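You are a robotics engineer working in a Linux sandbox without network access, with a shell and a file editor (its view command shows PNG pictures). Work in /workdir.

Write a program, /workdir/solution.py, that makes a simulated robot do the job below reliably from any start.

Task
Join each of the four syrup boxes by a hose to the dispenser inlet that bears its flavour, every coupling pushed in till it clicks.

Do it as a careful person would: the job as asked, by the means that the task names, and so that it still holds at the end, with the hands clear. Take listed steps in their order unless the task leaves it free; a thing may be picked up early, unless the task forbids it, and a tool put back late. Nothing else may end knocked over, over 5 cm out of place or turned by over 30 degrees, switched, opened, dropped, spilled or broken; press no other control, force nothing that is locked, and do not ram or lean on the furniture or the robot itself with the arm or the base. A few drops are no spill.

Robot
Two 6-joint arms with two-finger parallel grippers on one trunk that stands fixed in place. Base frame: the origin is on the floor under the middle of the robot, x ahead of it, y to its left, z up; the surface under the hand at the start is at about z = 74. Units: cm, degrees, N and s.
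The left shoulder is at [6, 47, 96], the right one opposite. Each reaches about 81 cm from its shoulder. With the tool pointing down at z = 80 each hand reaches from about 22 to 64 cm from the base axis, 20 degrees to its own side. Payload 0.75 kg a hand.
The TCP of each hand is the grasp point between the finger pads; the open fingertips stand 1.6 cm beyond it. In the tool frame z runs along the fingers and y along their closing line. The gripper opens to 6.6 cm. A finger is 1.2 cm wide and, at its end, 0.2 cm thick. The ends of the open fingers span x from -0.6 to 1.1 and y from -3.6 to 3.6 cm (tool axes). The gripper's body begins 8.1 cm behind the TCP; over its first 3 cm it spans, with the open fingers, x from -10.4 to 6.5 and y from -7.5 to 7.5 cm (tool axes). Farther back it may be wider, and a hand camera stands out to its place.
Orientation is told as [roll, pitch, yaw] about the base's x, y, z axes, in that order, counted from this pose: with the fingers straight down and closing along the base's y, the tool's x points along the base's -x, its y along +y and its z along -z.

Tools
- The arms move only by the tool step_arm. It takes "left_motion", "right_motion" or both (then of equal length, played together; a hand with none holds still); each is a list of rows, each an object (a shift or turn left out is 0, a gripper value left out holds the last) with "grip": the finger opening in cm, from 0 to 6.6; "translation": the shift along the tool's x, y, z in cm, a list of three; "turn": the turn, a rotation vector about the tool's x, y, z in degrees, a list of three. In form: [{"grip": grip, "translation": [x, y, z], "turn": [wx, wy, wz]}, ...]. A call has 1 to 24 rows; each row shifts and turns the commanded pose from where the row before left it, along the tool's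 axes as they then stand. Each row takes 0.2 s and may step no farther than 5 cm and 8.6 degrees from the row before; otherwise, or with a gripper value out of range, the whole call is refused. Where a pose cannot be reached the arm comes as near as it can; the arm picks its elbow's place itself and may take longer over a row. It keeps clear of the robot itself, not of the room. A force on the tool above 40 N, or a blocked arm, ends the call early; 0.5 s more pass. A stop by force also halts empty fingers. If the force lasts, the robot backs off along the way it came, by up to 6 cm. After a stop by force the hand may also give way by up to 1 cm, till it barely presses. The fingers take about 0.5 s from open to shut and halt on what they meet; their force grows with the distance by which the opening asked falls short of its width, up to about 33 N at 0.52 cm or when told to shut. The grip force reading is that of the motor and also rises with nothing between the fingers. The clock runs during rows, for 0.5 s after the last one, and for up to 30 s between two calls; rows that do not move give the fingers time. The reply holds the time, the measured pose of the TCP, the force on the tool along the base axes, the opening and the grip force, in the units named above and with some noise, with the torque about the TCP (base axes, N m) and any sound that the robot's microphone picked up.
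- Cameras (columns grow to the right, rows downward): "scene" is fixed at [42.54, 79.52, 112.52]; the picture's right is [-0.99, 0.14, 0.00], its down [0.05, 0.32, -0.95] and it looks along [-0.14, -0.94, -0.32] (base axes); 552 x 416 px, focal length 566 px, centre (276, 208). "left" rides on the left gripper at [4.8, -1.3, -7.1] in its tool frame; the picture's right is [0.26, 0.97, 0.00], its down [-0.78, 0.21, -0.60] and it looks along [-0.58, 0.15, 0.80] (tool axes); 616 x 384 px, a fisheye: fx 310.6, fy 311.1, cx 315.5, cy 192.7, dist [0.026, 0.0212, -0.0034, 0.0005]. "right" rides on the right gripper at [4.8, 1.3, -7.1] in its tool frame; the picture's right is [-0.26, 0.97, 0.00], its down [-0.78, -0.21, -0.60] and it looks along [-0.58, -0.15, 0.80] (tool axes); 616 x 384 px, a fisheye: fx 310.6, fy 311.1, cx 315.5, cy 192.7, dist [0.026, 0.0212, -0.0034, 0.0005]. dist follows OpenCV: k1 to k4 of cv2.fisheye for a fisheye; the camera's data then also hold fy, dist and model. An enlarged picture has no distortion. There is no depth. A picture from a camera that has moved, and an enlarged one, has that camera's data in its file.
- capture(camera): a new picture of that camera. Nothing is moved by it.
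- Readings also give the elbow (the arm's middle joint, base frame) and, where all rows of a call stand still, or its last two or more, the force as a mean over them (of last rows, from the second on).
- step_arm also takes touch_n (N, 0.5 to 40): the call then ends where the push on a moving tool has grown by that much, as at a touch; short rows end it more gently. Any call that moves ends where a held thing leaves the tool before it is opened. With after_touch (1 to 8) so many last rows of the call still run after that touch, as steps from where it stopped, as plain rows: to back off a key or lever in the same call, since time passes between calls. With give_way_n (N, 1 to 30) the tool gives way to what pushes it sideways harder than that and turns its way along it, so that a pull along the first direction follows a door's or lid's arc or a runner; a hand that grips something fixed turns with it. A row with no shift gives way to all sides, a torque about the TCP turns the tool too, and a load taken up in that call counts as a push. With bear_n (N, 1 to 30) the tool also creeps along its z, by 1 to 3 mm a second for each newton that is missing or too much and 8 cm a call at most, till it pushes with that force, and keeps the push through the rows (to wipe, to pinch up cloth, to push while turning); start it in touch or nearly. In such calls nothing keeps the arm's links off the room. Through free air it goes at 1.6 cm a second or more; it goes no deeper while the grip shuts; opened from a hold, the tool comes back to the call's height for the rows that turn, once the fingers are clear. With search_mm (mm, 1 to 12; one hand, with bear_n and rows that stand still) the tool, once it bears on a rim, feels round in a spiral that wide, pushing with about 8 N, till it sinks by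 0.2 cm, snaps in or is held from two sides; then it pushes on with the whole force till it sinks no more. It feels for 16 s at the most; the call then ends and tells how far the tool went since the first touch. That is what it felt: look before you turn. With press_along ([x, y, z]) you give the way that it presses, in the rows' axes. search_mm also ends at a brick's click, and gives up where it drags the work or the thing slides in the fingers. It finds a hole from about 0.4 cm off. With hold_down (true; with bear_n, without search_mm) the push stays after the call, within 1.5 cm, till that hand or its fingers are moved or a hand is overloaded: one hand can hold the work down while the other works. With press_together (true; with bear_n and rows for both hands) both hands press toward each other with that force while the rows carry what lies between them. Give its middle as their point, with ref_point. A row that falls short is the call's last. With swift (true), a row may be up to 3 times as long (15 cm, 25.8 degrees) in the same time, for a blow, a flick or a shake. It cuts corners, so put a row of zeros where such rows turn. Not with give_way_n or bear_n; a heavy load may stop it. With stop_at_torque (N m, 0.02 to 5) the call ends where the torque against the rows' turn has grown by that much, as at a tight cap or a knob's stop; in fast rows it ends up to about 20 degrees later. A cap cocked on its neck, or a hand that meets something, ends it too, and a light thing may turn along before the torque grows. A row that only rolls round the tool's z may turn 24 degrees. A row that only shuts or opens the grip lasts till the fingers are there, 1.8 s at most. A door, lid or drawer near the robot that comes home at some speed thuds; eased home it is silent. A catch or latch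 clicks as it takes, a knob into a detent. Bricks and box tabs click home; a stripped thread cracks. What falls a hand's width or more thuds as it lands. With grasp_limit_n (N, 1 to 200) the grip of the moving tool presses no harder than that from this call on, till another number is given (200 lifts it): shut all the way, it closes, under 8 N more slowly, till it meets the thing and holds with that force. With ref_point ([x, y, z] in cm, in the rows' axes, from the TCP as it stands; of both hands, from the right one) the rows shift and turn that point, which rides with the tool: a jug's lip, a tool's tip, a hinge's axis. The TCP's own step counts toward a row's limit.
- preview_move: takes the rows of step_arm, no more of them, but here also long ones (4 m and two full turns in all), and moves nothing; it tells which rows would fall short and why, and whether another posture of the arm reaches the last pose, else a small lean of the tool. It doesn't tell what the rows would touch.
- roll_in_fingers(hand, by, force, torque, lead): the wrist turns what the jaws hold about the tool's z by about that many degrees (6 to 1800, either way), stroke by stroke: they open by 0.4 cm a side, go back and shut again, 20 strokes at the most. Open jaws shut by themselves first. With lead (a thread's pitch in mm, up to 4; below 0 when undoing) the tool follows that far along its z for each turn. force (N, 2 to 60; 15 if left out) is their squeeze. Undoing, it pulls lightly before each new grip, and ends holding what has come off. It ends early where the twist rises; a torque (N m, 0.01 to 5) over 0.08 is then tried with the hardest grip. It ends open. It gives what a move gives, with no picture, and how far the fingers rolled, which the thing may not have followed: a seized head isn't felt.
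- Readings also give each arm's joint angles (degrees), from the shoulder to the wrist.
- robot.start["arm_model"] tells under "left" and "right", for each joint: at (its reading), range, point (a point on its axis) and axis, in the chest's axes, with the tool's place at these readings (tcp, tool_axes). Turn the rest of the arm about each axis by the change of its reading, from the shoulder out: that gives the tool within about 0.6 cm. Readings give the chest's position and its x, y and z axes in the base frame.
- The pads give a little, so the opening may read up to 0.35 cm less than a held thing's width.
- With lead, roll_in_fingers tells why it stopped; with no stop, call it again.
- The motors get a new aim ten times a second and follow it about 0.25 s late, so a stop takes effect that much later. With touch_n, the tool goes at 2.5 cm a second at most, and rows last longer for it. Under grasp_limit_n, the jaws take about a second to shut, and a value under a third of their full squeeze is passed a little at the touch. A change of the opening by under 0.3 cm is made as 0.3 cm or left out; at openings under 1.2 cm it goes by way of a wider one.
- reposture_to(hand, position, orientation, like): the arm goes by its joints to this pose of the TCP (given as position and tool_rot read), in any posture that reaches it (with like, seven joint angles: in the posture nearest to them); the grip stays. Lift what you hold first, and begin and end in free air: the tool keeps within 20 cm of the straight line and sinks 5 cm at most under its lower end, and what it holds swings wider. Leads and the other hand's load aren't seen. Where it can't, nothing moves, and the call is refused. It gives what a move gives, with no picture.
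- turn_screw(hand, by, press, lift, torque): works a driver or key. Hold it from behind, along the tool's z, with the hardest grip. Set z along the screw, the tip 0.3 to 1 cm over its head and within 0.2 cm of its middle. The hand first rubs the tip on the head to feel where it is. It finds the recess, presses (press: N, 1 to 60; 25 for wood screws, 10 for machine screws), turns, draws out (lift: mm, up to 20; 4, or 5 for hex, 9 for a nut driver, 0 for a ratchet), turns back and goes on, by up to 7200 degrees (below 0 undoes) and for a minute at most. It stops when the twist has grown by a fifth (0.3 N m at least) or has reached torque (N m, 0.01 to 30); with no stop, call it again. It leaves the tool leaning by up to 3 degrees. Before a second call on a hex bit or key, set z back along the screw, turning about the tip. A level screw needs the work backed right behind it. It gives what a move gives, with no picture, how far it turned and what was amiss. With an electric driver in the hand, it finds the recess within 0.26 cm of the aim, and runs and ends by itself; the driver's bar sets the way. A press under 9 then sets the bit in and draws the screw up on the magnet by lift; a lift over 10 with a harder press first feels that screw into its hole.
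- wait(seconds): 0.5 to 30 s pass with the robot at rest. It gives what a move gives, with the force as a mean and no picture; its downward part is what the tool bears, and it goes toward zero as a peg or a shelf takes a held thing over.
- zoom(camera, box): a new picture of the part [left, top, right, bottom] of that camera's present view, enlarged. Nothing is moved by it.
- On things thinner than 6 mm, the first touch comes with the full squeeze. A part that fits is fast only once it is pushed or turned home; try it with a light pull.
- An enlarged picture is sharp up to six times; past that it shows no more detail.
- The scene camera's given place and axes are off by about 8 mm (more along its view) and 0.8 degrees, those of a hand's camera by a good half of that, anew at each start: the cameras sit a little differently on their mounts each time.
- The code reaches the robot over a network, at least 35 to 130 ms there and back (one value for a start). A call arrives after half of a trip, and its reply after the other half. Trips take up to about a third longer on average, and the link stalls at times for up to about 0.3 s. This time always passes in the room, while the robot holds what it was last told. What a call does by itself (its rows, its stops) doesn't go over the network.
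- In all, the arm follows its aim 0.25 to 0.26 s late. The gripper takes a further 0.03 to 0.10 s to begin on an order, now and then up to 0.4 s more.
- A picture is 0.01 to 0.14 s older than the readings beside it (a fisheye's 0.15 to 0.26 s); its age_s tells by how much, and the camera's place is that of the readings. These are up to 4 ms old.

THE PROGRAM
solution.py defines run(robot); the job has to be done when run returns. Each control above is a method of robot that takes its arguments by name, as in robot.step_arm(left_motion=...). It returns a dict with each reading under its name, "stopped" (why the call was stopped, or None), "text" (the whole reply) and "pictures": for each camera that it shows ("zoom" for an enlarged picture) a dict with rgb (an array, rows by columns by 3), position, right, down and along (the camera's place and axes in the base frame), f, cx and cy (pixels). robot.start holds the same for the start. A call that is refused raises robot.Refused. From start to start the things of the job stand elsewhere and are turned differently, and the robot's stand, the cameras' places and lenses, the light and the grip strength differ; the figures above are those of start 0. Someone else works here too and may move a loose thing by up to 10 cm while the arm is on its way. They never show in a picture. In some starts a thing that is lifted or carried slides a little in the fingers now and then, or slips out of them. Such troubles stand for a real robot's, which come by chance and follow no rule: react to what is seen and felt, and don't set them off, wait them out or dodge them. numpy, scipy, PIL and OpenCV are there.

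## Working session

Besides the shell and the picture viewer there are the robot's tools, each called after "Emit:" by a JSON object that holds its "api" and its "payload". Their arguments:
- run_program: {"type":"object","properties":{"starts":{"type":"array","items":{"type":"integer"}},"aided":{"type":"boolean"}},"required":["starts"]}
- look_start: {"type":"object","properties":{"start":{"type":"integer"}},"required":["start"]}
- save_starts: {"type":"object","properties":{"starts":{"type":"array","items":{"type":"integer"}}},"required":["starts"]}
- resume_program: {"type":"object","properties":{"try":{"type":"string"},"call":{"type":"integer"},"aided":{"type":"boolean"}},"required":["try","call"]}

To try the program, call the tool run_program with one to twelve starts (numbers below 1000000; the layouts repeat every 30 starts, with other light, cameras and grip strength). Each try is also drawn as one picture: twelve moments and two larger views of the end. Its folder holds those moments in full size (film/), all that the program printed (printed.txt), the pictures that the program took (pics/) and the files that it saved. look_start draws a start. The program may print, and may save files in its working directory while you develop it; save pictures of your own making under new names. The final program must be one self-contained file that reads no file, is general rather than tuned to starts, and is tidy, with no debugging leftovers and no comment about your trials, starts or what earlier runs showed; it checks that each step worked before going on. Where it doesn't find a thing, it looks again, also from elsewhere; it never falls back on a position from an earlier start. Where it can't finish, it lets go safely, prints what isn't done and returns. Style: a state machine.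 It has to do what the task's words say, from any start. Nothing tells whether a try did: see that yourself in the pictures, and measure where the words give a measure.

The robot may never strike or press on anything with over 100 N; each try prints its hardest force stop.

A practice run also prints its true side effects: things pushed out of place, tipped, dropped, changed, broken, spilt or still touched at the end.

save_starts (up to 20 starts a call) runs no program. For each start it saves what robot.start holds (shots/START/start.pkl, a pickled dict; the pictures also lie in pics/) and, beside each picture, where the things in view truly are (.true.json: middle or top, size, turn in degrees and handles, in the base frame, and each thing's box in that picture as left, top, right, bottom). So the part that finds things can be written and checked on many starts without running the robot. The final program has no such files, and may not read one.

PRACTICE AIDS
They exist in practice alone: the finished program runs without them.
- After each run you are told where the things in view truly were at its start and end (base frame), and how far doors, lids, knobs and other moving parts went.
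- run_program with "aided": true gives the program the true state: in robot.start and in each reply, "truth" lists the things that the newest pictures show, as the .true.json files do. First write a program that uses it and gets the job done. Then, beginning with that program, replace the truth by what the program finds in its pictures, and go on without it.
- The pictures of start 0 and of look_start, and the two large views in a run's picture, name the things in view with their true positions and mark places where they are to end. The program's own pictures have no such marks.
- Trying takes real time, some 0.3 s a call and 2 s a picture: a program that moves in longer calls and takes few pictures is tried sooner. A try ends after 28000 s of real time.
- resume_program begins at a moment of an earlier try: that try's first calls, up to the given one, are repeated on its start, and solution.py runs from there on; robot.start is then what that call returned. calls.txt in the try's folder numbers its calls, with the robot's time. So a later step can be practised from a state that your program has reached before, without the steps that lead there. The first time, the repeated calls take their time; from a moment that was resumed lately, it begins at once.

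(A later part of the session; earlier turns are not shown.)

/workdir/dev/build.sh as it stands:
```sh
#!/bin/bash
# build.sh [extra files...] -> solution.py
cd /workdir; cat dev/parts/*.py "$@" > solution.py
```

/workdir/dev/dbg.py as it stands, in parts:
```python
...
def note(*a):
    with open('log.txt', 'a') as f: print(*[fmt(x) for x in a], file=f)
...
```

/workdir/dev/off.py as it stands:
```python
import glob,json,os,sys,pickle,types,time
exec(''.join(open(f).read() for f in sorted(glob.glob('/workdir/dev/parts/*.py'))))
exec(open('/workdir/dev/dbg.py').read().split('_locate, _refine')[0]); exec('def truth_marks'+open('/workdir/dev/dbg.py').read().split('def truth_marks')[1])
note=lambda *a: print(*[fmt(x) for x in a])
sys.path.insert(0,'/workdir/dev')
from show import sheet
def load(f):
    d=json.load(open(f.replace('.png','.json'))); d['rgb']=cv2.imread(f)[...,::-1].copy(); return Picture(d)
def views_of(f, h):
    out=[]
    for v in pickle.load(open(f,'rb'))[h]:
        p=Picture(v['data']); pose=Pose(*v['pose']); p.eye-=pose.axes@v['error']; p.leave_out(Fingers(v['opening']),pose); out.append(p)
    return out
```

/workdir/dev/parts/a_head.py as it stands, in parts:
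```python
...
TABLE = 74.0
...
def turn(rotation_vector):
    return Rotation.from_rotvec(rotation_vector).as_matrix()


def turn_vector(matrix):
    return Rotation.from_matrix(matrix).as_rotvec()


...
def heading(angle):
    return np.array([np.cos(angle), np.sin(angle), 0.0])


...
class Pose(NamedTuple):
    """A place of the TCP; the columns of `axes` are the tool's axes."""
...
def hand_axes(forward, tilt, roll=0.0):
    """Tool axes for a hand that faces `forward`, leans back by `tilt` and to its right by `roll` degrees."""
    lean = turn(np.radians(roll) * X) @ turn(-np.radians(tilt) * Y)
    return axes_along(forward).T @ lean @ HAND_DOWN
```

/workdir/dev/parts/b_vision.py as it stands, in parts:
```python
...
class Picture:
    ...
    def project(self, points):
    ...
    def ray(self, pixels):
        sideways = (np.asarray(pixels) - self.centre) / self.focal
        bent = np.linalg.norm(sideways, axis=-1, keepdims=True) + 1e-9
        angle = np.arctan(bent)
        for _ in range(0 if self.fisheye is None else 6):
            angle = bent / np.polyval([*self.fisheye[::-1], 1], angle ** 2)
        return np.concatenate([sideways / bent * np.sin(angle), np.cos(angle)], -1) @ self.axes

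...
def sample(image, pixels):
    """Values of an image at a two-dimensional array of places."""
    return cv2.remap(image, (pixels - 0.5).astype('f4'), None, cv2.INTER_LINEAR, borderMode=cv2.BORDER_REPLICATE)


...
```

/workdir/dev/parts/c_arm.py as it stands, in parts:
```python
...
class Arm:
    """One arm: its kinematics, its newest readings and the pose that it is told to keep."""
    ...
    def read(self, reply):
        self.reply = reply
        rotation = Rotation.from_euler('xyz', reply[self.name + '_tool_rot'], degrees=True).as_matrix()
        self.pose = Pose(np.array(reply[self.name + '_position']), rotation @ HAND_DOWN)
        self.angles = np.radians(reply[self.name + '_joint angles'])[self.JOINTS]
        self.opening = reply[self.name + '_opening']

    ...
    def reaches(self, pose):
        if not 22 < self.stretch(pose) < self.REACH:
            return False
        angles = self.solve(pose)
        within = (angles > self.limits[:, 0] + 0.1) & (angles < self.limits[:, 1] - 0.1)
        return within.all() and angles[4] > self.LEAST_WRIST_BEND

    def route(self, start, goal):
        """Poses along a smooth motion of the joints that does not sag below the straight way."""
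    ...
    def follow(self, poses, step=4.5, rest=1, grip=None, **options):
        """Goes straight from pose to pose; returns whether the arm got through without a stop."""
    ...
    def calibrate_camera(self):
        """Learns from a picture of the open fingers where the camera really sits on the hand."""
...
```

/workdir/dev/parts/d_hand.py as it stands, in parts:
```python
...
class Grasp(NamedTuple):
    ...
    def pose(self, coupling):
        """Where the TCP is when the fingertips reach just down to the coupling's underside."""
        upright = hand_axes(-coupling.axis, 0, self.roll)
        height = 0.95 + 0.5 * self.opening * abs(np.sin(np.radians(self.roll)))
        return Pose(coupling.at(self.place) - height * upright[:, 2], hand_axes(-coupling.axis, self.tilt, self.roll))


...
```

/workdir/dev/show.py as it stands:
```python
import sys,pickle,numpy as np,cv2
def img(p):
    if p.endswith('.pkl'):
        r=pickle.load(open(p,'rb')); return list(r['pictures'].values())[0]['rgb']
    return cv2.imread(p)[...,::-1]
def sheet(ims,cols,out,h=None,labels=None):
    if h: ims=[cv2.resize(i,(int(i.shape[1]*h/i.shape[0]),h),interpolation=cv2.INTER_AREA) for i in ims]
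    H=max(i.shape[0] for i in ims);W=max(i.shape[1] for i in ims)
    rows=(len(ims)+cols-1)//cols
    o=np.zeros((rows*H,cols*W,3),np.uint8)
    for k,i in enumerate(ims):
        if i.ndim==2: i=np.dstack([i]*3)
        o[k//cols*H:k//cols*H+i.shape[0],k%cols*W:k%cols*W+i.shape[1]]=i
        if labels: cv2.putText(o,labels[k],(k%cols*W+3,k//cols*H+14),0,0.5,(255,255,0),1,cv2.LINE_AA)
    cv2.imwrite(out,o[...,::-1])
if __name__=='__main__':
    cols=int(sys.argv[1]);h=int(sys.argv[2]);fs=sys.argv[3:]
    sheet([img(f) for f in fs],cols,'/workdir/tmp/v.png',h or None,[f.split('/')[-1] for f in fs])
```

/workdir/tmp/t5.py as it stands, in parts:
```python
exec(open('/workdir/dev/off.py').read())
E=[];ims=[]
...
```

View /workdir/tmp/v.png

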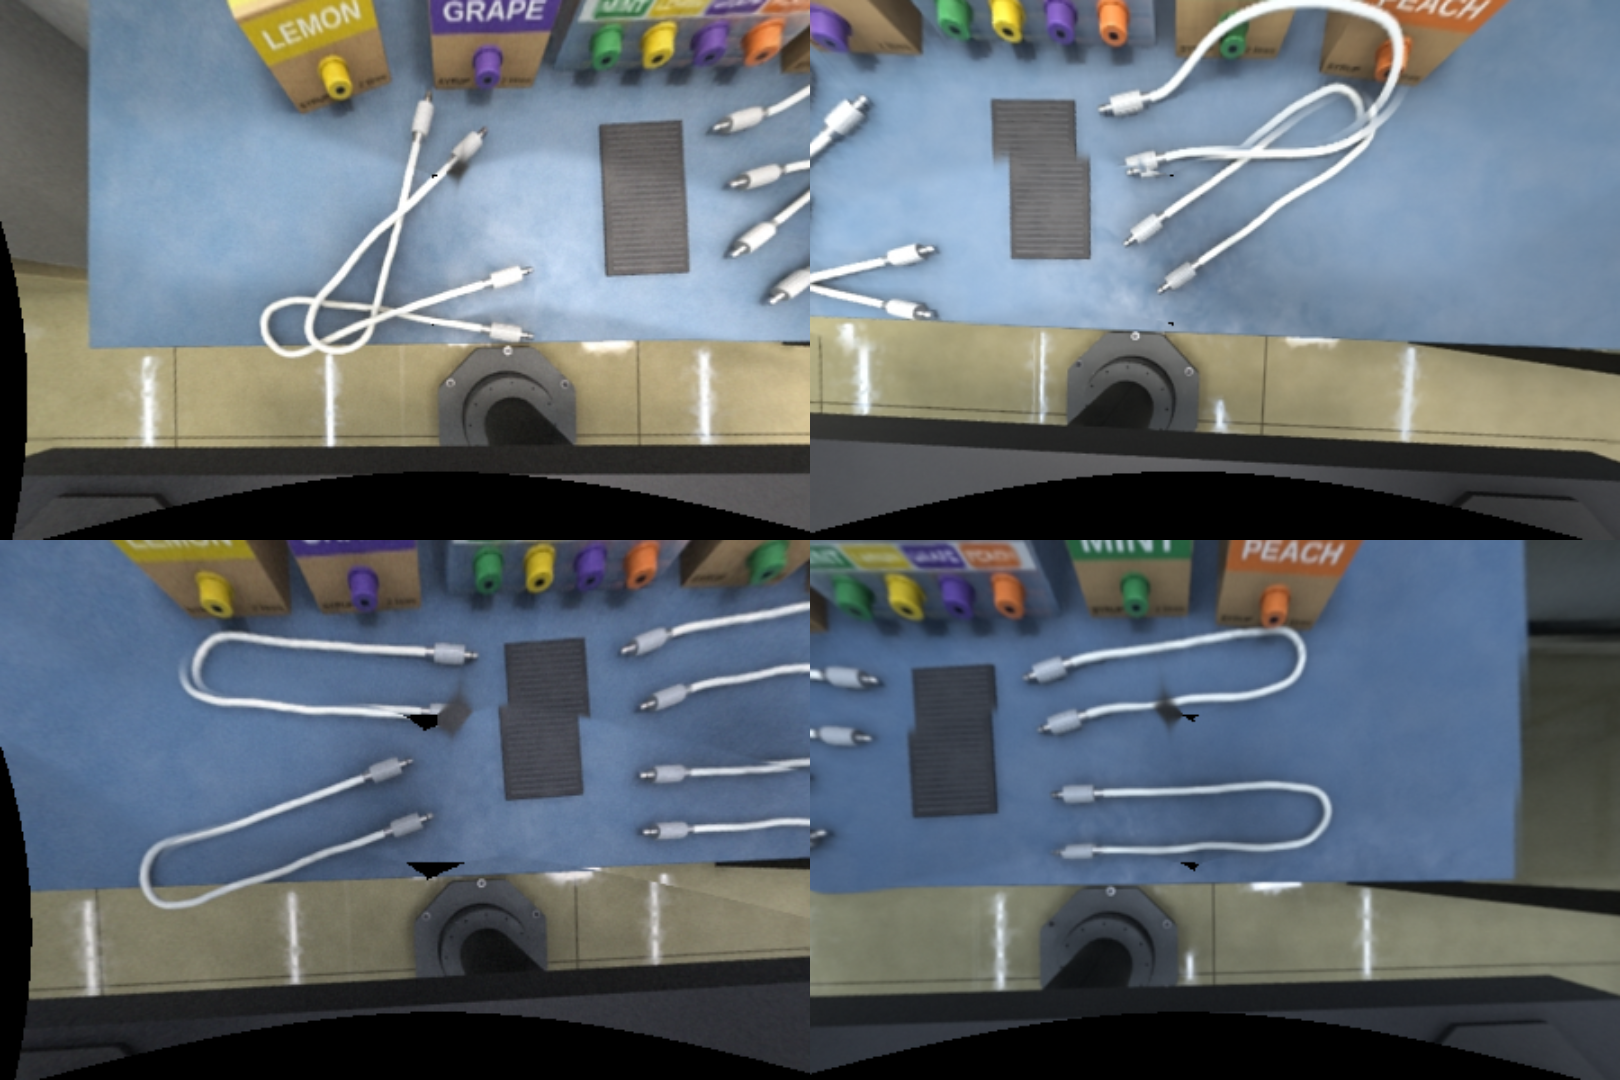

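```bash
cd /workdir; cat > tmp/e3.py <<'E'
def survey_pose(arm, pitch):
    axes = turn(-np.radians(pitch) * Y) @ hand_axes(heading(np.radians(-15 * arm.side)), 0)
    return Pose(np.array([31, 19 * arm.side, 109]) - axes @ arm.camera, axes)
def run(robot):
    out = {}
    for h in ('left', 'right'):
        arm = Arm(robot, h); views = []
        for pitch in (-31, -17, -3, 11, 25):
            goal = survey_pose(arm, pitch)
            arm.follow(arm.route(arm.aim, goal))
            if pitch == -31: ok = arm.calibrate_camera()
            r = robot.capture(camera=h)
            views.append(dict(data=r['pictures'][h], pose=tuple(arm.pose), opening=arm.opening, error=arm.camera_error, truth=r.get('truth')))
            note(h, ok, arm.camera_error, arm.reaches(goal), arm.pose.position - goal.position, np.degrees(arm.angles))
        out[h] = views
        arm.follow(arm.route(arm.aim, Pose(np.array([20, 70 * arm.side, 110]), hand_axes(arm.side * Y, 40))))
    pickle.dump(out, open('survey.pkl', 'wb'))
E
sed -i 's/Pose(np.array(\[20, 70 \* arm.side, 110\]), hand_axes(arm.side \* Y, 40))/Pose(np.array([30, 42 * arm.side, 104]), hand_axes(X, 0))/' tmp/e3.py
dev/build.sh dev/dbg.py tmp/e3.py; python3 - <<'E'
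import json,glob
for t in json.load(open(glob.glob('/workdir/shots/3/pics/*right.true.json')[0]))['things'] if isinstance(json.load(open(glob.glob('/workdir/shots/3/pics/*right.true.json')[0])),dict) else json.load(open(glob.glob('/workdir/shots/3/pics/*right.true.json')[0])):
    if 'coupling' not in t['name']: print(str(t)[:600])
E
```

```text
{'name': 'syrup hose', 'centre': [31.1, 27.1, 75.0], 'corners': [[28.0, 37.7, 74.8], [29.7, 14.5, 74.8], [34.7, 14.3, 74.9], [32.2, 38.2, 74.4]], 'top_z': 76.0, 'box': [580, -45, 673, 50]}
{'name': 'syrup hose', 'centre': [38.1, 25.9, 75.4], 'corners': [[27.8, 28.6, 75.5], [48.0, 17.8, 74.9], [50.6, 21.6, 74.8], [28.8, 32.8, 76.3]], 'top_z': 76.4, 'box': [563, -55, 688, 139]}
{'name': 'syrup hose', 'centre': [46.1, -28.8, 74.5], 'corners': [[35.5, -20.3, 74.9], [50.7, -38.7, 74.4], [54.7, -36.8, 74.4], [40.6, -16.4, 74.9]], 'top_z': 74.9, 'box': [219, 50, 374, 217]}
{'name': 'syrup hose', 'centre': [52.0, -28.3, 77.9], 'corners': [[46.5, -17.4, 74.9], [50.6, -38.4, 77.2], [54.7, -38.3, 80.7], [52.7, -15.6, 74.9]], 'top_z': 82.2, 'box': [234, 136, 388, 261]}
{'name': 'drip mat', 'centre': [44.1, -3.4, 74.2], 'size': [9.0, 17.0, 0.4], 'yaw': -88.0, 'tilt': 0, 'foot_top_z': [74.0, 74.4], 'box': [434, 12, 524, 147]}
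{'name': 'grape syrup box', 'centre': [66.3, 14.1, 79.7], 'size': [11.0, 23.2, 11.5], 'yaw': -90.0, 'tilt': 0, 'foot_top_z': [74.0, 85.5], 'box': [548, 160, 616, 312]}
{'name': 'mint syrup box', 'centre': [67.1, -23.7, 79.7], 'size': [11.0, 23.2, 11.5], 'yaw': -89.0, 'tilt': 0, 'foot_top_z': [74.0, 85.5], 'box': [289, 209, 402, 363]}
{'name': 'syrup dispenser', 'centre': [67.9, -5.0, 89.0], 'size': [23.0, 23.2, 30.0], 'yaw': -90.0, 'tilt': 0, 'foot_top_z': [74.0, 104.0], 'box': [370, 199, 599, 478]}
```

Emit:
{"api": "run_program", "payload": {"starts": [3,8,14,22,27], "aided": true}}

```text
start 3: the program ran to its end; ended at 23 s after 24 calls; force stops 0; side effects: none; picture: runs/024_start3/film.png
truly, at the start (base frame, cm): syrup hose middle [31.1, 27.1, 75.0]; hose coupling middle [29.2, 11.9, 75.0], turned -171.0 degrees; hose coupling middle [35.4, 11.8, 74.9], turned -166.0 degrees; syrup hose middle [38.1, 25.9, 75.4]; hose coupling middle [49.8, 15.9, 74.9], turned 44.0 degrees; hose coupling middle [53.1, 20.9, 75.0], turned 53.0 degrees; syrup hose middle [46.1, -28.8, 74.5]; hose coupling middle [33.9, -18.2, 74.9], turned -144.0 degrees; hose coupling middle [39.0, -14.3, 74.9], turned -143.0 degrees; syrup hose middle [52.0, -28.3, 77.9]; hose coupling middle [45.8, -14.8, 74.9], turned 15.0 degrees; hose coupling middle [52.0, -13.1, 74.9], turned 13.0 degrees; drip mat middle [44.1, -3.4, 74.2], turned -88.0 degrees; grape syrup box middle [66.3, 14.1, 79.7], turned -90.0 degrees; mint syrup box middle [67.1, -23.7, 79.7], turned -89.0 degrees; syrup dispenser middle [67.9, -5.0, 89.0], turned -90.0 degrees
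truly, at the end (base frame, cm): syrup hose middle [31.1, 27.1, 75.0]; hose coupling middle [29.2, 11.9, 75.0], turned -171.0 degrees; hose coupling middle [35.4, 11.8, 74.9], turned -166.0 degrees; syrup hose middle [38.1, 25.9, 75.4]; hose coupling middle [49.8, 15.9, 74.9], turned 44.0 degrees; hose coupling middle [53.1, 20.9, 75.0], turned 53.0 degrees; syrup hose middle [46.1, -28.8, 74.5]; hose coupling middle [33.9, -18.2, 74.9], turned -144.0 degrees; hose coupling middle [39.0, -14.3, 74.9], turned -143.0 degrees; syrup hose middle [52.0, -28.3, 77.9]; hose coupling middle [45.8, -14.8, 74.9], turned 15.0 degrees; hose coupling middle [52.0, -13.1, 74.9], turned 13.0 degrees; peach syrup box middle [65.3, -40.5, 79.7], turned -96.0 degrees; lemon syrup box middle [65.1, 32.6, 79.7], turned -72.0 degrees

start 8: the program ran to its end; ended at 24 s after 24 calls; force stops 0; side effects: none; picture: runs/024_start8/film.png
truly, at the start (base frame, cm): syrup hose middle [26.9, 20.6, 74.5]; hose coupling middle [27.8, 4.5, 74.9], turned -166.0 degrees; hose coupling middle [34.0, 6.1, 74.9], turned -167.0 degrees; syrup hose middle [41.2, 25.2, 74.5]; hose coupling middle [39.6, 9.2, 74.9], turned -176.0 degrees; hose coupling middle [45.9, 9.8, 74.9], turned -178.0 degrees; syrup hose middle [29.5, -36.1, 74.5]; hose coupling middle [28.2, -20.1, 74.9], turned 172.0 degrees; hose coupling middle [34.6, -20.8, 74.9], turned 171.0 degrees; syrup hose middle [45.9, -29.9, 74.5]; hose coupling middle [40.3, -15.6, 74.9], turned -160.0 degrees; hose coupling middle [46.2, -13.3, 74.9], turned -163.0 degrees; drip mat middle [40.2, -4.2, 74.2], turned -89.0 degrees; mint syrup box middle [61.5, -25.1, 79.7], turned -93.0 degrees; grape syrup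 box middle [60.4, 15.4, 79.7], turned -88.0 degrees; syrup dispenser middle [62.9, -5.0, 89.0], turned -90.0 degrees
truly, at the end (base frame, cm): syrup hose middle [26.9, 20.6, 74.5]; hose coupling middle [27.8, 4.5, 74.9], turned -166.0 degrees; hose coupling middle [34.0, 6.1, 74.9], turned -167.0 degrees; syrup hose middle [41.2, 25.2, 74.5]; hose coupling middle [39.6, 9.2, 74.9], turned -176.0 degrees; hose coupling middle [45.9, 9.8, 74.9], turned -178.0 degrees; syrup hose middle [29.5, -36.1, 74.5]; hose coupling middle [28.2, -20.1, 74.9], turned 172.0 degrees; hose coupling middle [34.6, -20.8, 74.9], turned 171.0 degrees; syrup hose middle [45.9, -29.9, 74.5]; hose coupling middle [40.3, -15.6, 74.9], turned -160.0 degrees; hose coupling middle [46.2, -13.3, 74.9], turned -163.0 degrees; peach syrup box middle [59.5, -39.1, 79.7], turned -93.0 degrees; lemon syrup box middle [61.0, 29.5, 79.7], turned -88.0 degrees; mint syrup box middle [61.5, -25.1, 79.7], turned -93.0 degrees

start 14: the program ran to its end; ended at 24 s after 24 calls; force stops 0; side effects: none; picture: runs/024_start14/film.png
truly, at the start (base frame, cm): syrup hose middle [32.7, 28.3, 74.8]; hose coupling middle [28.6, 13.7, 74.9], turned 180.0 degrees; hose coupling middle [34.1, 11.5, 75.0], turned -151.0 degrees; syrup hose middle [37.8, 24.6, 74.5]; hose coupling middle [41.7, 8.9, 74.9], turned 24.0 degrees; hose coupling middle [47.4, 11.7, 74.9], turned -156.0 degrees; syrup hose middle [33.8, -31.3, 74.7]; hose coupling middle [27.4, -16.8, 74.9], turned 13.0 degrees; hose coupling middle [32.9, -15.0, 74.9], turned 13.0 degrees; syrup hose middle [41.8, -29.2, 74.5]; hose coupling middle [40.1, -13.2, 74.9], turned 177.0 degrees; hose coupling middle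 [46.4, -13.7, 74.9], turned 173.0 degrees; drip mat middle [40.3, -1.2, 74.2], turned -90.0 degrees; grape syrup box middle [62.9, 20.0, 79.7], turned -90.0 degrees; syrup dispenser middle [62.9, 0.0, 89.0], turned -90.0 degrees; lemon syrup box middle [61.6, 33.0, 79.7], turned -92.0 degrees
truly, at the end (base frame, cm): syrup hose middle [32.7, 28.4, 74.8]; hose coupling middle [28.6, 13.7, 74.9], turned 180.0 degrees; hose coupling middle [34.0, 11.5, 74.9], turned -168.0 degrees; syrup hose middle [37.8, 24.6, 74.5]; hose coupling middle [41.7, 8.9, 74.9], turned -156.0 degrees; hose coupling middle [47.4, 11.7, 74.9], turned -155.0 degrees; syrup hose middle [33.8, -31.3, 74.7]; hose coupling middle [27.4, -16.8, 74.9], turned 13.0 degrees; hose coupling middle [32.9, -15.0, 74.9], turned 13.0 degrees; syrup hose middle [41.8, -29.2, 74.5]; hose coupling middle [40.1, -13.2, 74.9], turned 177.0 degrees; hose coupling middle [46.4, -13.7, 74.9], turned 173.0 degrees; peach syrup box middle [60.7, -34.7, 79.7], turned -94.0 degrees; lemon syrup box middle [61.6, 33.0, 79.7], turned -92.0 degrees

start 22: the program ran to its end; ended at 24 s after 24 calls; force stops 0; side effects: none; picture: runs/024_start22/film.png
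truly, at the start (base frame, cm): syrup hose middle [40.3, 31.7, 74.5]; hose coupling middle [32.7, 17.4, 74.9], turned 162.0 degrees; hose coupling middle [38.8, 15.6, 74.9], turned 160.0 degrees; syrup hose middle [50.8, 29.9, 74.5]; hose coupling middle [45.5, 14.7, 74.9], turned 171.0 degrees; hose coupling middle [51.9, 13.8, 74.9], turned 169.0 degrees; syrup hose middle [44.3, -35.4, 74.7]; hose coupling middle [40.6, -19.7, 74.9], turned 2.0 degrees; hose coupling middle [46.9, -19.5, 74.9], turned 2.0 degrees; syrup hose middle [46.9, -27.1, 74.5]; hose coupling middle [44.0, -11.2, 74.9], turned 177.0 degrees; hose coupling middle [50.4, -11.4, 74.9], turned 178.0 degrees; drip mat middle [45.2, -0.9, 74.2], turned -84.0 degrees; mint syrup box middle [65.9, -19.6, 79.7], turned -92.0 degrees; grape syrup box middle [67.9, 20.0, 79.7], turned -90.0 degrees; lemon syrup box middle [67.2, 34.8, 79.7], turned -83.0 degrees
truly, at the end (base frame, cm): syrup hose middle [40.3, 31.7, 74.5]; hose coupling middle [32.7, 17.4, 74.9], turned 162.0 degrees; hose coupling middle [38.8, 15.6, 74.9], turned 160.0 degrees; syrup hose middle [50.8, 29.9, 74.5]; hose coupling middle [45.5, 14.7, 74.9], turned 171.0 degrees; hose coupling middle [51.9, 13.8, 74.9], turned 169.0 degrees; syrup hose middle [44.3, -35.4, 74.7]; hose coupling middle [40.6, -19.7, 74.9], turned 2.0 degrees; hose coupling middle [46.9, -19.5, 74.9], turned 2.0 degrees; syrup hose middle [46.9, -27.1, 74.5]; hose coupling middle [44.0, -11.2, 74.9], turned 177.0 degrees; hose coupling middle [50.4, -11.4, 74.9], turned 178.0 degrees

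start 27: the program ran to its end; ended at 23 s after 24 calls; force stops 0; side effects: none; picture: runs/024_start27/film.png
truly, at the start (base frame, cm): syrup hose middle [37.4, 38.1, 74.7]; hose coupling middle [28.0, 24.6, 74.9], turned 154.0 degrees; hose coupling middle [34.0, 22.7, 74.9], turned -34.0 degrees; syrup hose middle [45.3, 40.3, 74.7]; hose coupling middle [38.9, 25.7, 74.9], turned -10.0 degrees; hose coupling middle [45.1, 23.9, 74.9], turned -10.0 degrees; syrup hose middle [34.2, -18.7, 74.5]; hose coupling middle [29.0, -3.5, 74.9], turned -173.0 degrees; hose coupling middle [34.8, -2.6, 74.9], turned -175.0 degrees; syrup hose middle [46.8, -18.9, 74.5]; hose coupling middle [41.8, -3.5, 74.9], turned -171.0 degrees; hose coupling middle [48.0, -2.9, 74.9], turned 4.0 degrees; lemon syrup box middle [60.6, 44.0, 79.7], turned -89.0 degrees; grape syrup box middle [61.5, 30.3, 79.7], turned -87.0 degrees; drip mat middle [38.7, 9.6, 74.2], turned -97.0 degrees; syrup dispenser middle [62.9, 10.0, 89.0], turned -90.0 degrees
truly, at the end (base frame, cm): syrup hose middle [37.4, 38.1, 74.7]; hose coupling middle [28.0, 24.6, 74.9], turned 154.0 degrees; hose coupling middle [34.0, 22.7, 74.9], turned -34.0 degrees; syrup hose middle [45.3, 40.3, 74.7]; hose coupling middle [38.9, 25.7, 74.9], turned -10.0 degrees; hose coupling middle [45.1, 23.9, 74.9], turned -10.0 degrees; syrup hose middle [34.2, -18.7, 74.5]; hose coupling middle [29.0, -3.5, 74.9], turned -173.0 degrees; hose coupling middle [34.8, -2.6, 74.9], turned -175.0 degrees; syrup hose middle [46.8, -18.9, 74.5]; hose coupling middle [41.8, -3.5, 74.9], turned -171.0 degrees; hose coupling middle [48.0, -2.9, 74.9], turned 4.0 degrees; lemon syrup box middle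 [60.6, 44.0, 79.7], turned -89.0 degrees; grape syrup box middle [61.5, 30.3, 79.7], turned -87.0 degrees; drip mat middle [38.7, 9.6, 74.2], turned -97.0 degrees
```

```bash
cd /workdir; mv dev/parts/d_hand.py dev/parts/f_hand.py; cat > dev/parts/d_map.py <<'E'
# ------------------------------------------------------------------ a map of the hoses

def join_views(pictures):
    """Turns pictures taken from one spot so that each agrees with the one before."""
    finder, matcher = cv2.SIFT_create(contrastThreshold=0.02), cv2.BFMatcher(crossCheck=True)
    features = [finder.detectAndCompute(picture.rgb, picture.clear.astype('u1')) for picture in pictures]
    for i in range(1, len(pictures)):
        (known_points, known), (new_points, new) = features[i - 1], features[i]
        if min(len(known_points), len(new_points)) < 10:
            continue
        pairs = np.array([(known_points[match.queryIdx].pt, new_points[match.trainIdx].pt)
                          for match in matcher.match(known, new)]) + 0.5
        wanted, seen = pictures[i - 1].ray(pairs[:, 0]), pictures[i].ray(pairs[:, 1])
        correction = np.eye(3)
        for tolerance in np.radians([7, 3, 1.5, 0.7, 0.35]):
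            agree = np.linalg.norm(seen @ correction.T - wanted, axis=1) < tolerance
            if agree.sum() >= 6:
                correction = Rotation.align_vectors(wanted[agree], seen[agree])[0].as_matrix()
        note('join', len(pairs), agree.sum(), np.degrees(turn_vector(correction)))
        pictures[i].axes = pictures[i].axes @ correction.T


def disc(diameter):
    return cv2.getStructuringElement(cv2.MORPH_ELLIPSE, (int(diameter) | 1,) * 2)


class Map:
    """A level plane as the pictures show it, between two corners; columns run along x and rows along y."""
    CELL = 0.2

    def __init__(self, pictures, low, high, height):
        self.low, self.height = np.array(low[:2]), height
        size = ((np.array(high[:2]) - self.low) / self.CELL).astype(int)
        self.points = self.point(np.indices(size).T + 0.5)
        total, weights = 0, 1e-9
        for picture in pictures:
            pixels = picture.project(self.points)
            weight = sample(cv2.distanceTransform(picture.clear.astype('u1'), cv2.DIST_L2, 3), pixels) ** 2
            total, weights = total + weight[..., None] * sample(picture.rgb, pixels), weights + weight
        self.clear = weights > 0.5
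        nearest = ndimage.distance_transform_edt(~self.clear, return_distances=False, return_indices=True)
        self.log = np.log(total / weights[..., None] + 15).astype('f4')[tuple(nearest)]

    def point(self, cells):
        return np.concatenate([self.low + self.CELL * cells, np.full(cells[..., :1].shape, self.height)], -1)

    def value(self, image, points):
        cells = (points[..., :2] - self.low) / self.CELL
        return sample(image, cells.reshape(-1, cells.shape[-2], 2)).reshape(points.shape[:-1])


class HoseMap(Map):
    """Where the white hoses and their couplings lie."""

    def __init__(self, pictures, low, high):
        super().__init__(pictures, low, high, TABLE + 0.7)
        grey = cv2.GaussianBlur(self.log.min(2), (0, 0), 0.5)
        ground = cv2.morphologyEx(cv2.medianBlur(grey, 5), cv2.MORPH_CLOSE, disc(0.6 / self.CELL))
        ground = cv2.morphologyEx(ground, cv2.MORPH_OPEN, disc(4.4 / self.CELL))
        lighter = grey - ground
        peak = cv2.GaussianBlur(cv2.dilate(lighter, disc(2.6 / self.CELL)), (0, 0), 3)
        self.white = np.clip(2 * lighter / np.maximum(peak, 0.45) - 0.5, 0, 1) * self.clear
E
cat > tmp/t6.py <<'E'
exec(open('/workdir/dev/off.py').read())
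ims=[];M={}
for r in (3,8,14,22,27):
  for h,side in(('left',1),('right',-1)):
    V=views_of(f'runs/024_start{r}/survey.pkl',h); t=time.time(); join_views(V)
    m=HoseMap(V,(8,side*24-44),(68,side*24+44)); print(time.time()-t)
    rgb=np.clip(np.exp(m.log)-15,0,255).astype('u1')
    ims+=[np.swapaxes(rgb,0,1)[::-1,::-1],(m.white.T[::-1,::-1]*255).astype('u1')]
sheet(ims,4,'tmp/v.png')
E
python3 tmp/t6.py | head -30
```

```text
join 213 59 [ 0.27 -1.    0.47]
join 297 169 [ 0.32 -1.    0.59]
join 345 187 [ 0.22 -1.24  0.71]
join 365 190 [ 0.2  -1.15  0.78]
0.2749454975128174
join 188 34 [-0.43 -0.6   0.32]
join 316 173 [-1.1  -0.85  0.37]
join 359 199 [-1.89 -0.64  0.04]
join 422 254 [-2.69 -0.39 -0.49]
0.2571678161621094
join 182 68 [-0.24 -0.56  0.55]
join 248 134 [-0.26 -0.56  1.06]
join 264 159 [-0.6  -0.88  1.41]
join 283 196 [-1.02 -1.37  1.76]
0.21253156661987305
join 193 79 [-0.61 -1.2  -0.33]
join 285 200 [-0.99 -0.95 -0.57]
join 323 177 [-1.45 -0.76 -0.98]
join 409 261 [-1.71 -0.97 -1.46]
0.24830174446105957
join 206 110 [ 0.6   0.02 -0.27]
join 311 182 [ 0.99 -0.04 -0.7 ]
join 281 145 [ 1.45 -0.11 -1.05]
join 310 211 [ 1.61  0.39 -1.62]
0.24486875534057617
join 236 82 [-0.02  0.03 -0.38]
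join 287 174 [ 0.1   0.25 -0.57]
join 313 179 [ 0.51 -0.06 -0.71]
join 305 190 [ 0.79 -0.13 -0.68]
0.25321245193481445
```

View /workdir/tmp/v.png

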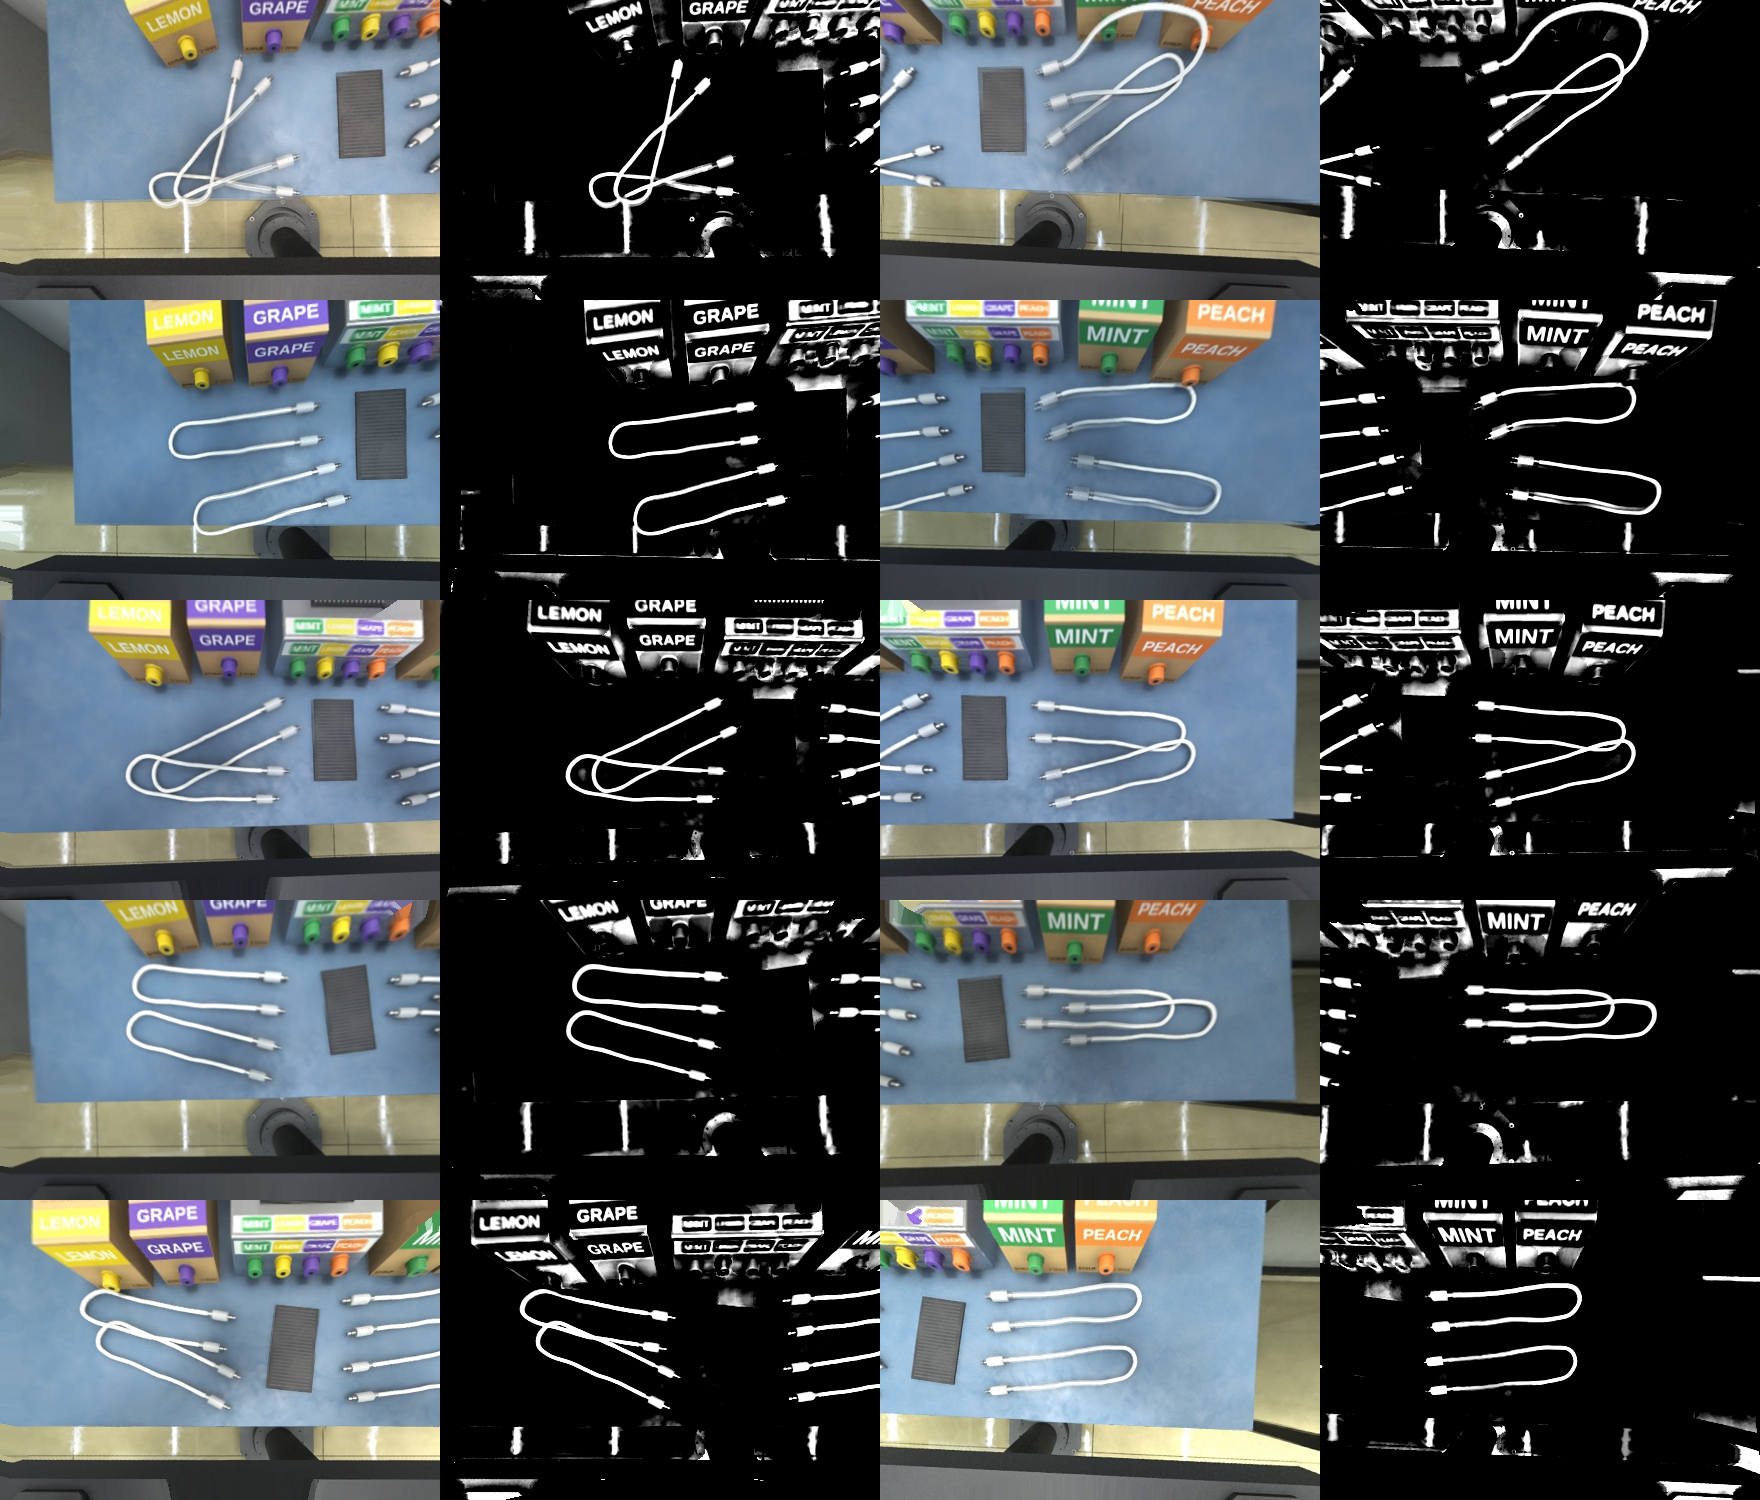

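```bash
cd /workdir; python3 - <<'E'
p='dev/parts/d_map.py'; s=open(p).read()
s=s.replace("""            agree = np.linalg.norm(seen @ correction.T - wanted, axis=1) < tolerance
""","""            agree = over_table & (np.linalg.norm(seen @ correction.T - wanted, axis=1) < tolerance)
""").replace("""        correction = np.eye(3)
        for tol""","""        correction, over_table = np.eye(3), wanted[:, 0] > -0.1
        for tol""").replace("pixels) ** 2\n","pixels) ** 4\n")
open(p,'w').write(s)
E
sed -i 's/^    ims+=.*/    if r in (3,8,14): ims+=[cv2.resize(np.swapaxes(rgb,0,1)[::-1,::-1][30:240,60:380],None,fx=2,fy=2)]/; s/sheet(ims,4/sheet(ims,3/' tmp/t6.py; python3 tmp/t6.py | head -20
```

```text
join 213 49 [ 0.38 -1.12  0.2 ]
join 297 169 [ 0.43 -1.12  0.32]
join 345 187 [ 0.34 -1.36  0.43]
join 365 190 [ 0.31 -1.27  0.51]
0.29393506050109863
join 188 15 [-0.3  -0.55  0.34]
join 316 173 [-0.96 -0.8   0.4 ]
join 359 199 [-1.76 -0.6   0.06]
join 422 254 [-2.56 -0.34 -0.47]
0.294971227645874
join 182 65 [-0.29 -0.56  0.59]
join 248 134 [-0.31 -0.56  1.1 ]
join 264 159 [-0.65 -0.88  1.45]
join 283 196 [-1.07 -1.37  1.8 ]
0.2520639896392822
join 193 74 [-0.63 -1.23 -0.27]
join 285 200 [-1.01 -0.98 -0.51]
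join 323 177 [-1.47 -0.79 -0.92]
join 409 261 [-1.73 -1.   -1.4 ]
0.2624695301055908
```

View /workdir/tmp/v.png

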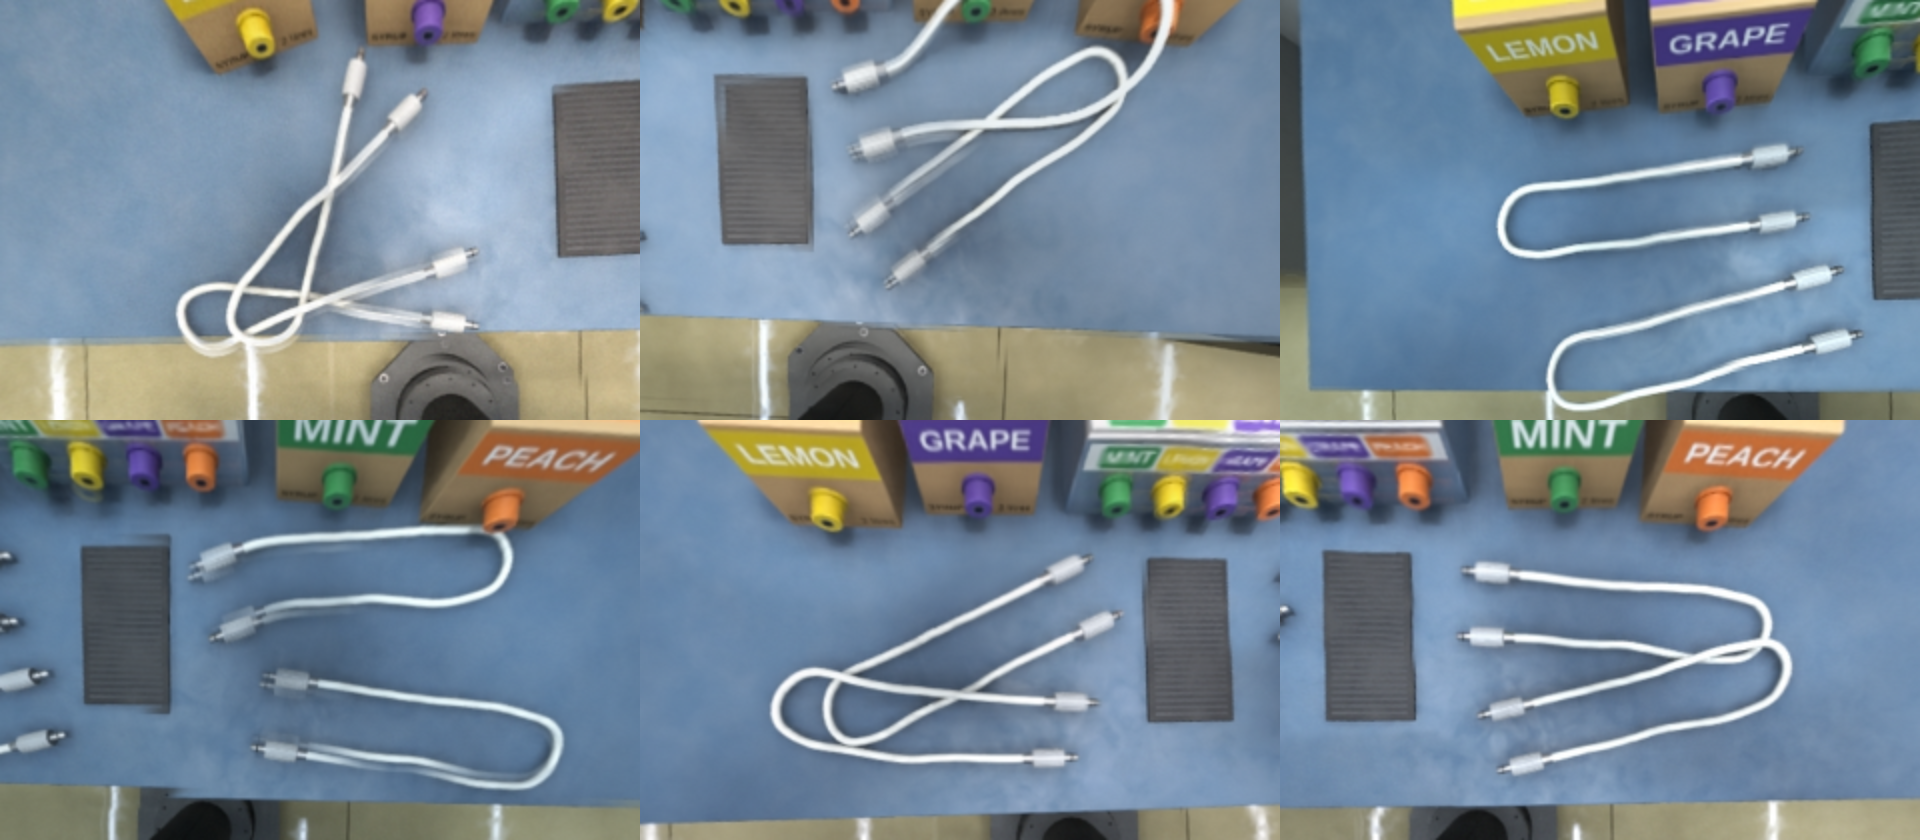

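```bash
cd /workdir; cat > tmp/t7.py <<'E'
exec(open('/workdir/dev/off.py').read())
ims=[]
for r,h,side in((8,'right',-1),(3,'left',1)):
    V=views_of(f'runs/024_start{r}/survey.pkl',h); join_views(V)
    for p in V: print(p.eye)
    ms=[Map([p],(18,side*22-25),(62,side*22+25),74.7) for p in V]
    for a,b in zip(ms,ms[1:]):
        im=np.dstack([a.log[...,0]*a.clear,b.log[...,0]*b.clear,b.log[...,0]*b.clear]); im=np.clip((im-3.8)*140,0,255).astype('u1')
        ims.append(cv2.resize(np.swapaxes(im,0,1)[::-1,::-1],None,fx=1.9,fy=1.9))
sheet(ims,4,'tmp/v.png')
E
python3 tmp/t7.py
```

```text
join 193 74 [-0.63 -1.23 -0.27]
join 285 200 [-1.01 -0.98 -0.51]
join 323 177 [-1.47 -0.79 -0.92]
join 409 261 [-1.73 -1.   -1.4 ]
[ 30.59 -18.76 108.05]
[ 31.39 -18.98 108.63]
[ 31.34 -19.   108.66]
[ 31.19 -19.03 108.83]
[ 31.33 -19.05 108.82]
join 213 49 [ 0.38 -1.12  0.2 ]
join 297 169 [ 0.43 -1.12  0.32]
join 345 187 [ 0.34 -1.36  0.43]
join 365 190 [ 0.31 -1.27  0.51]
[ 30.63  18.84 108.85]
[ 31.38  19.02 108.64]
[ 31.27  19.01 108.69]
[ 31.27  19.   108.79]
[ 31.2   19.04 108.77]
```

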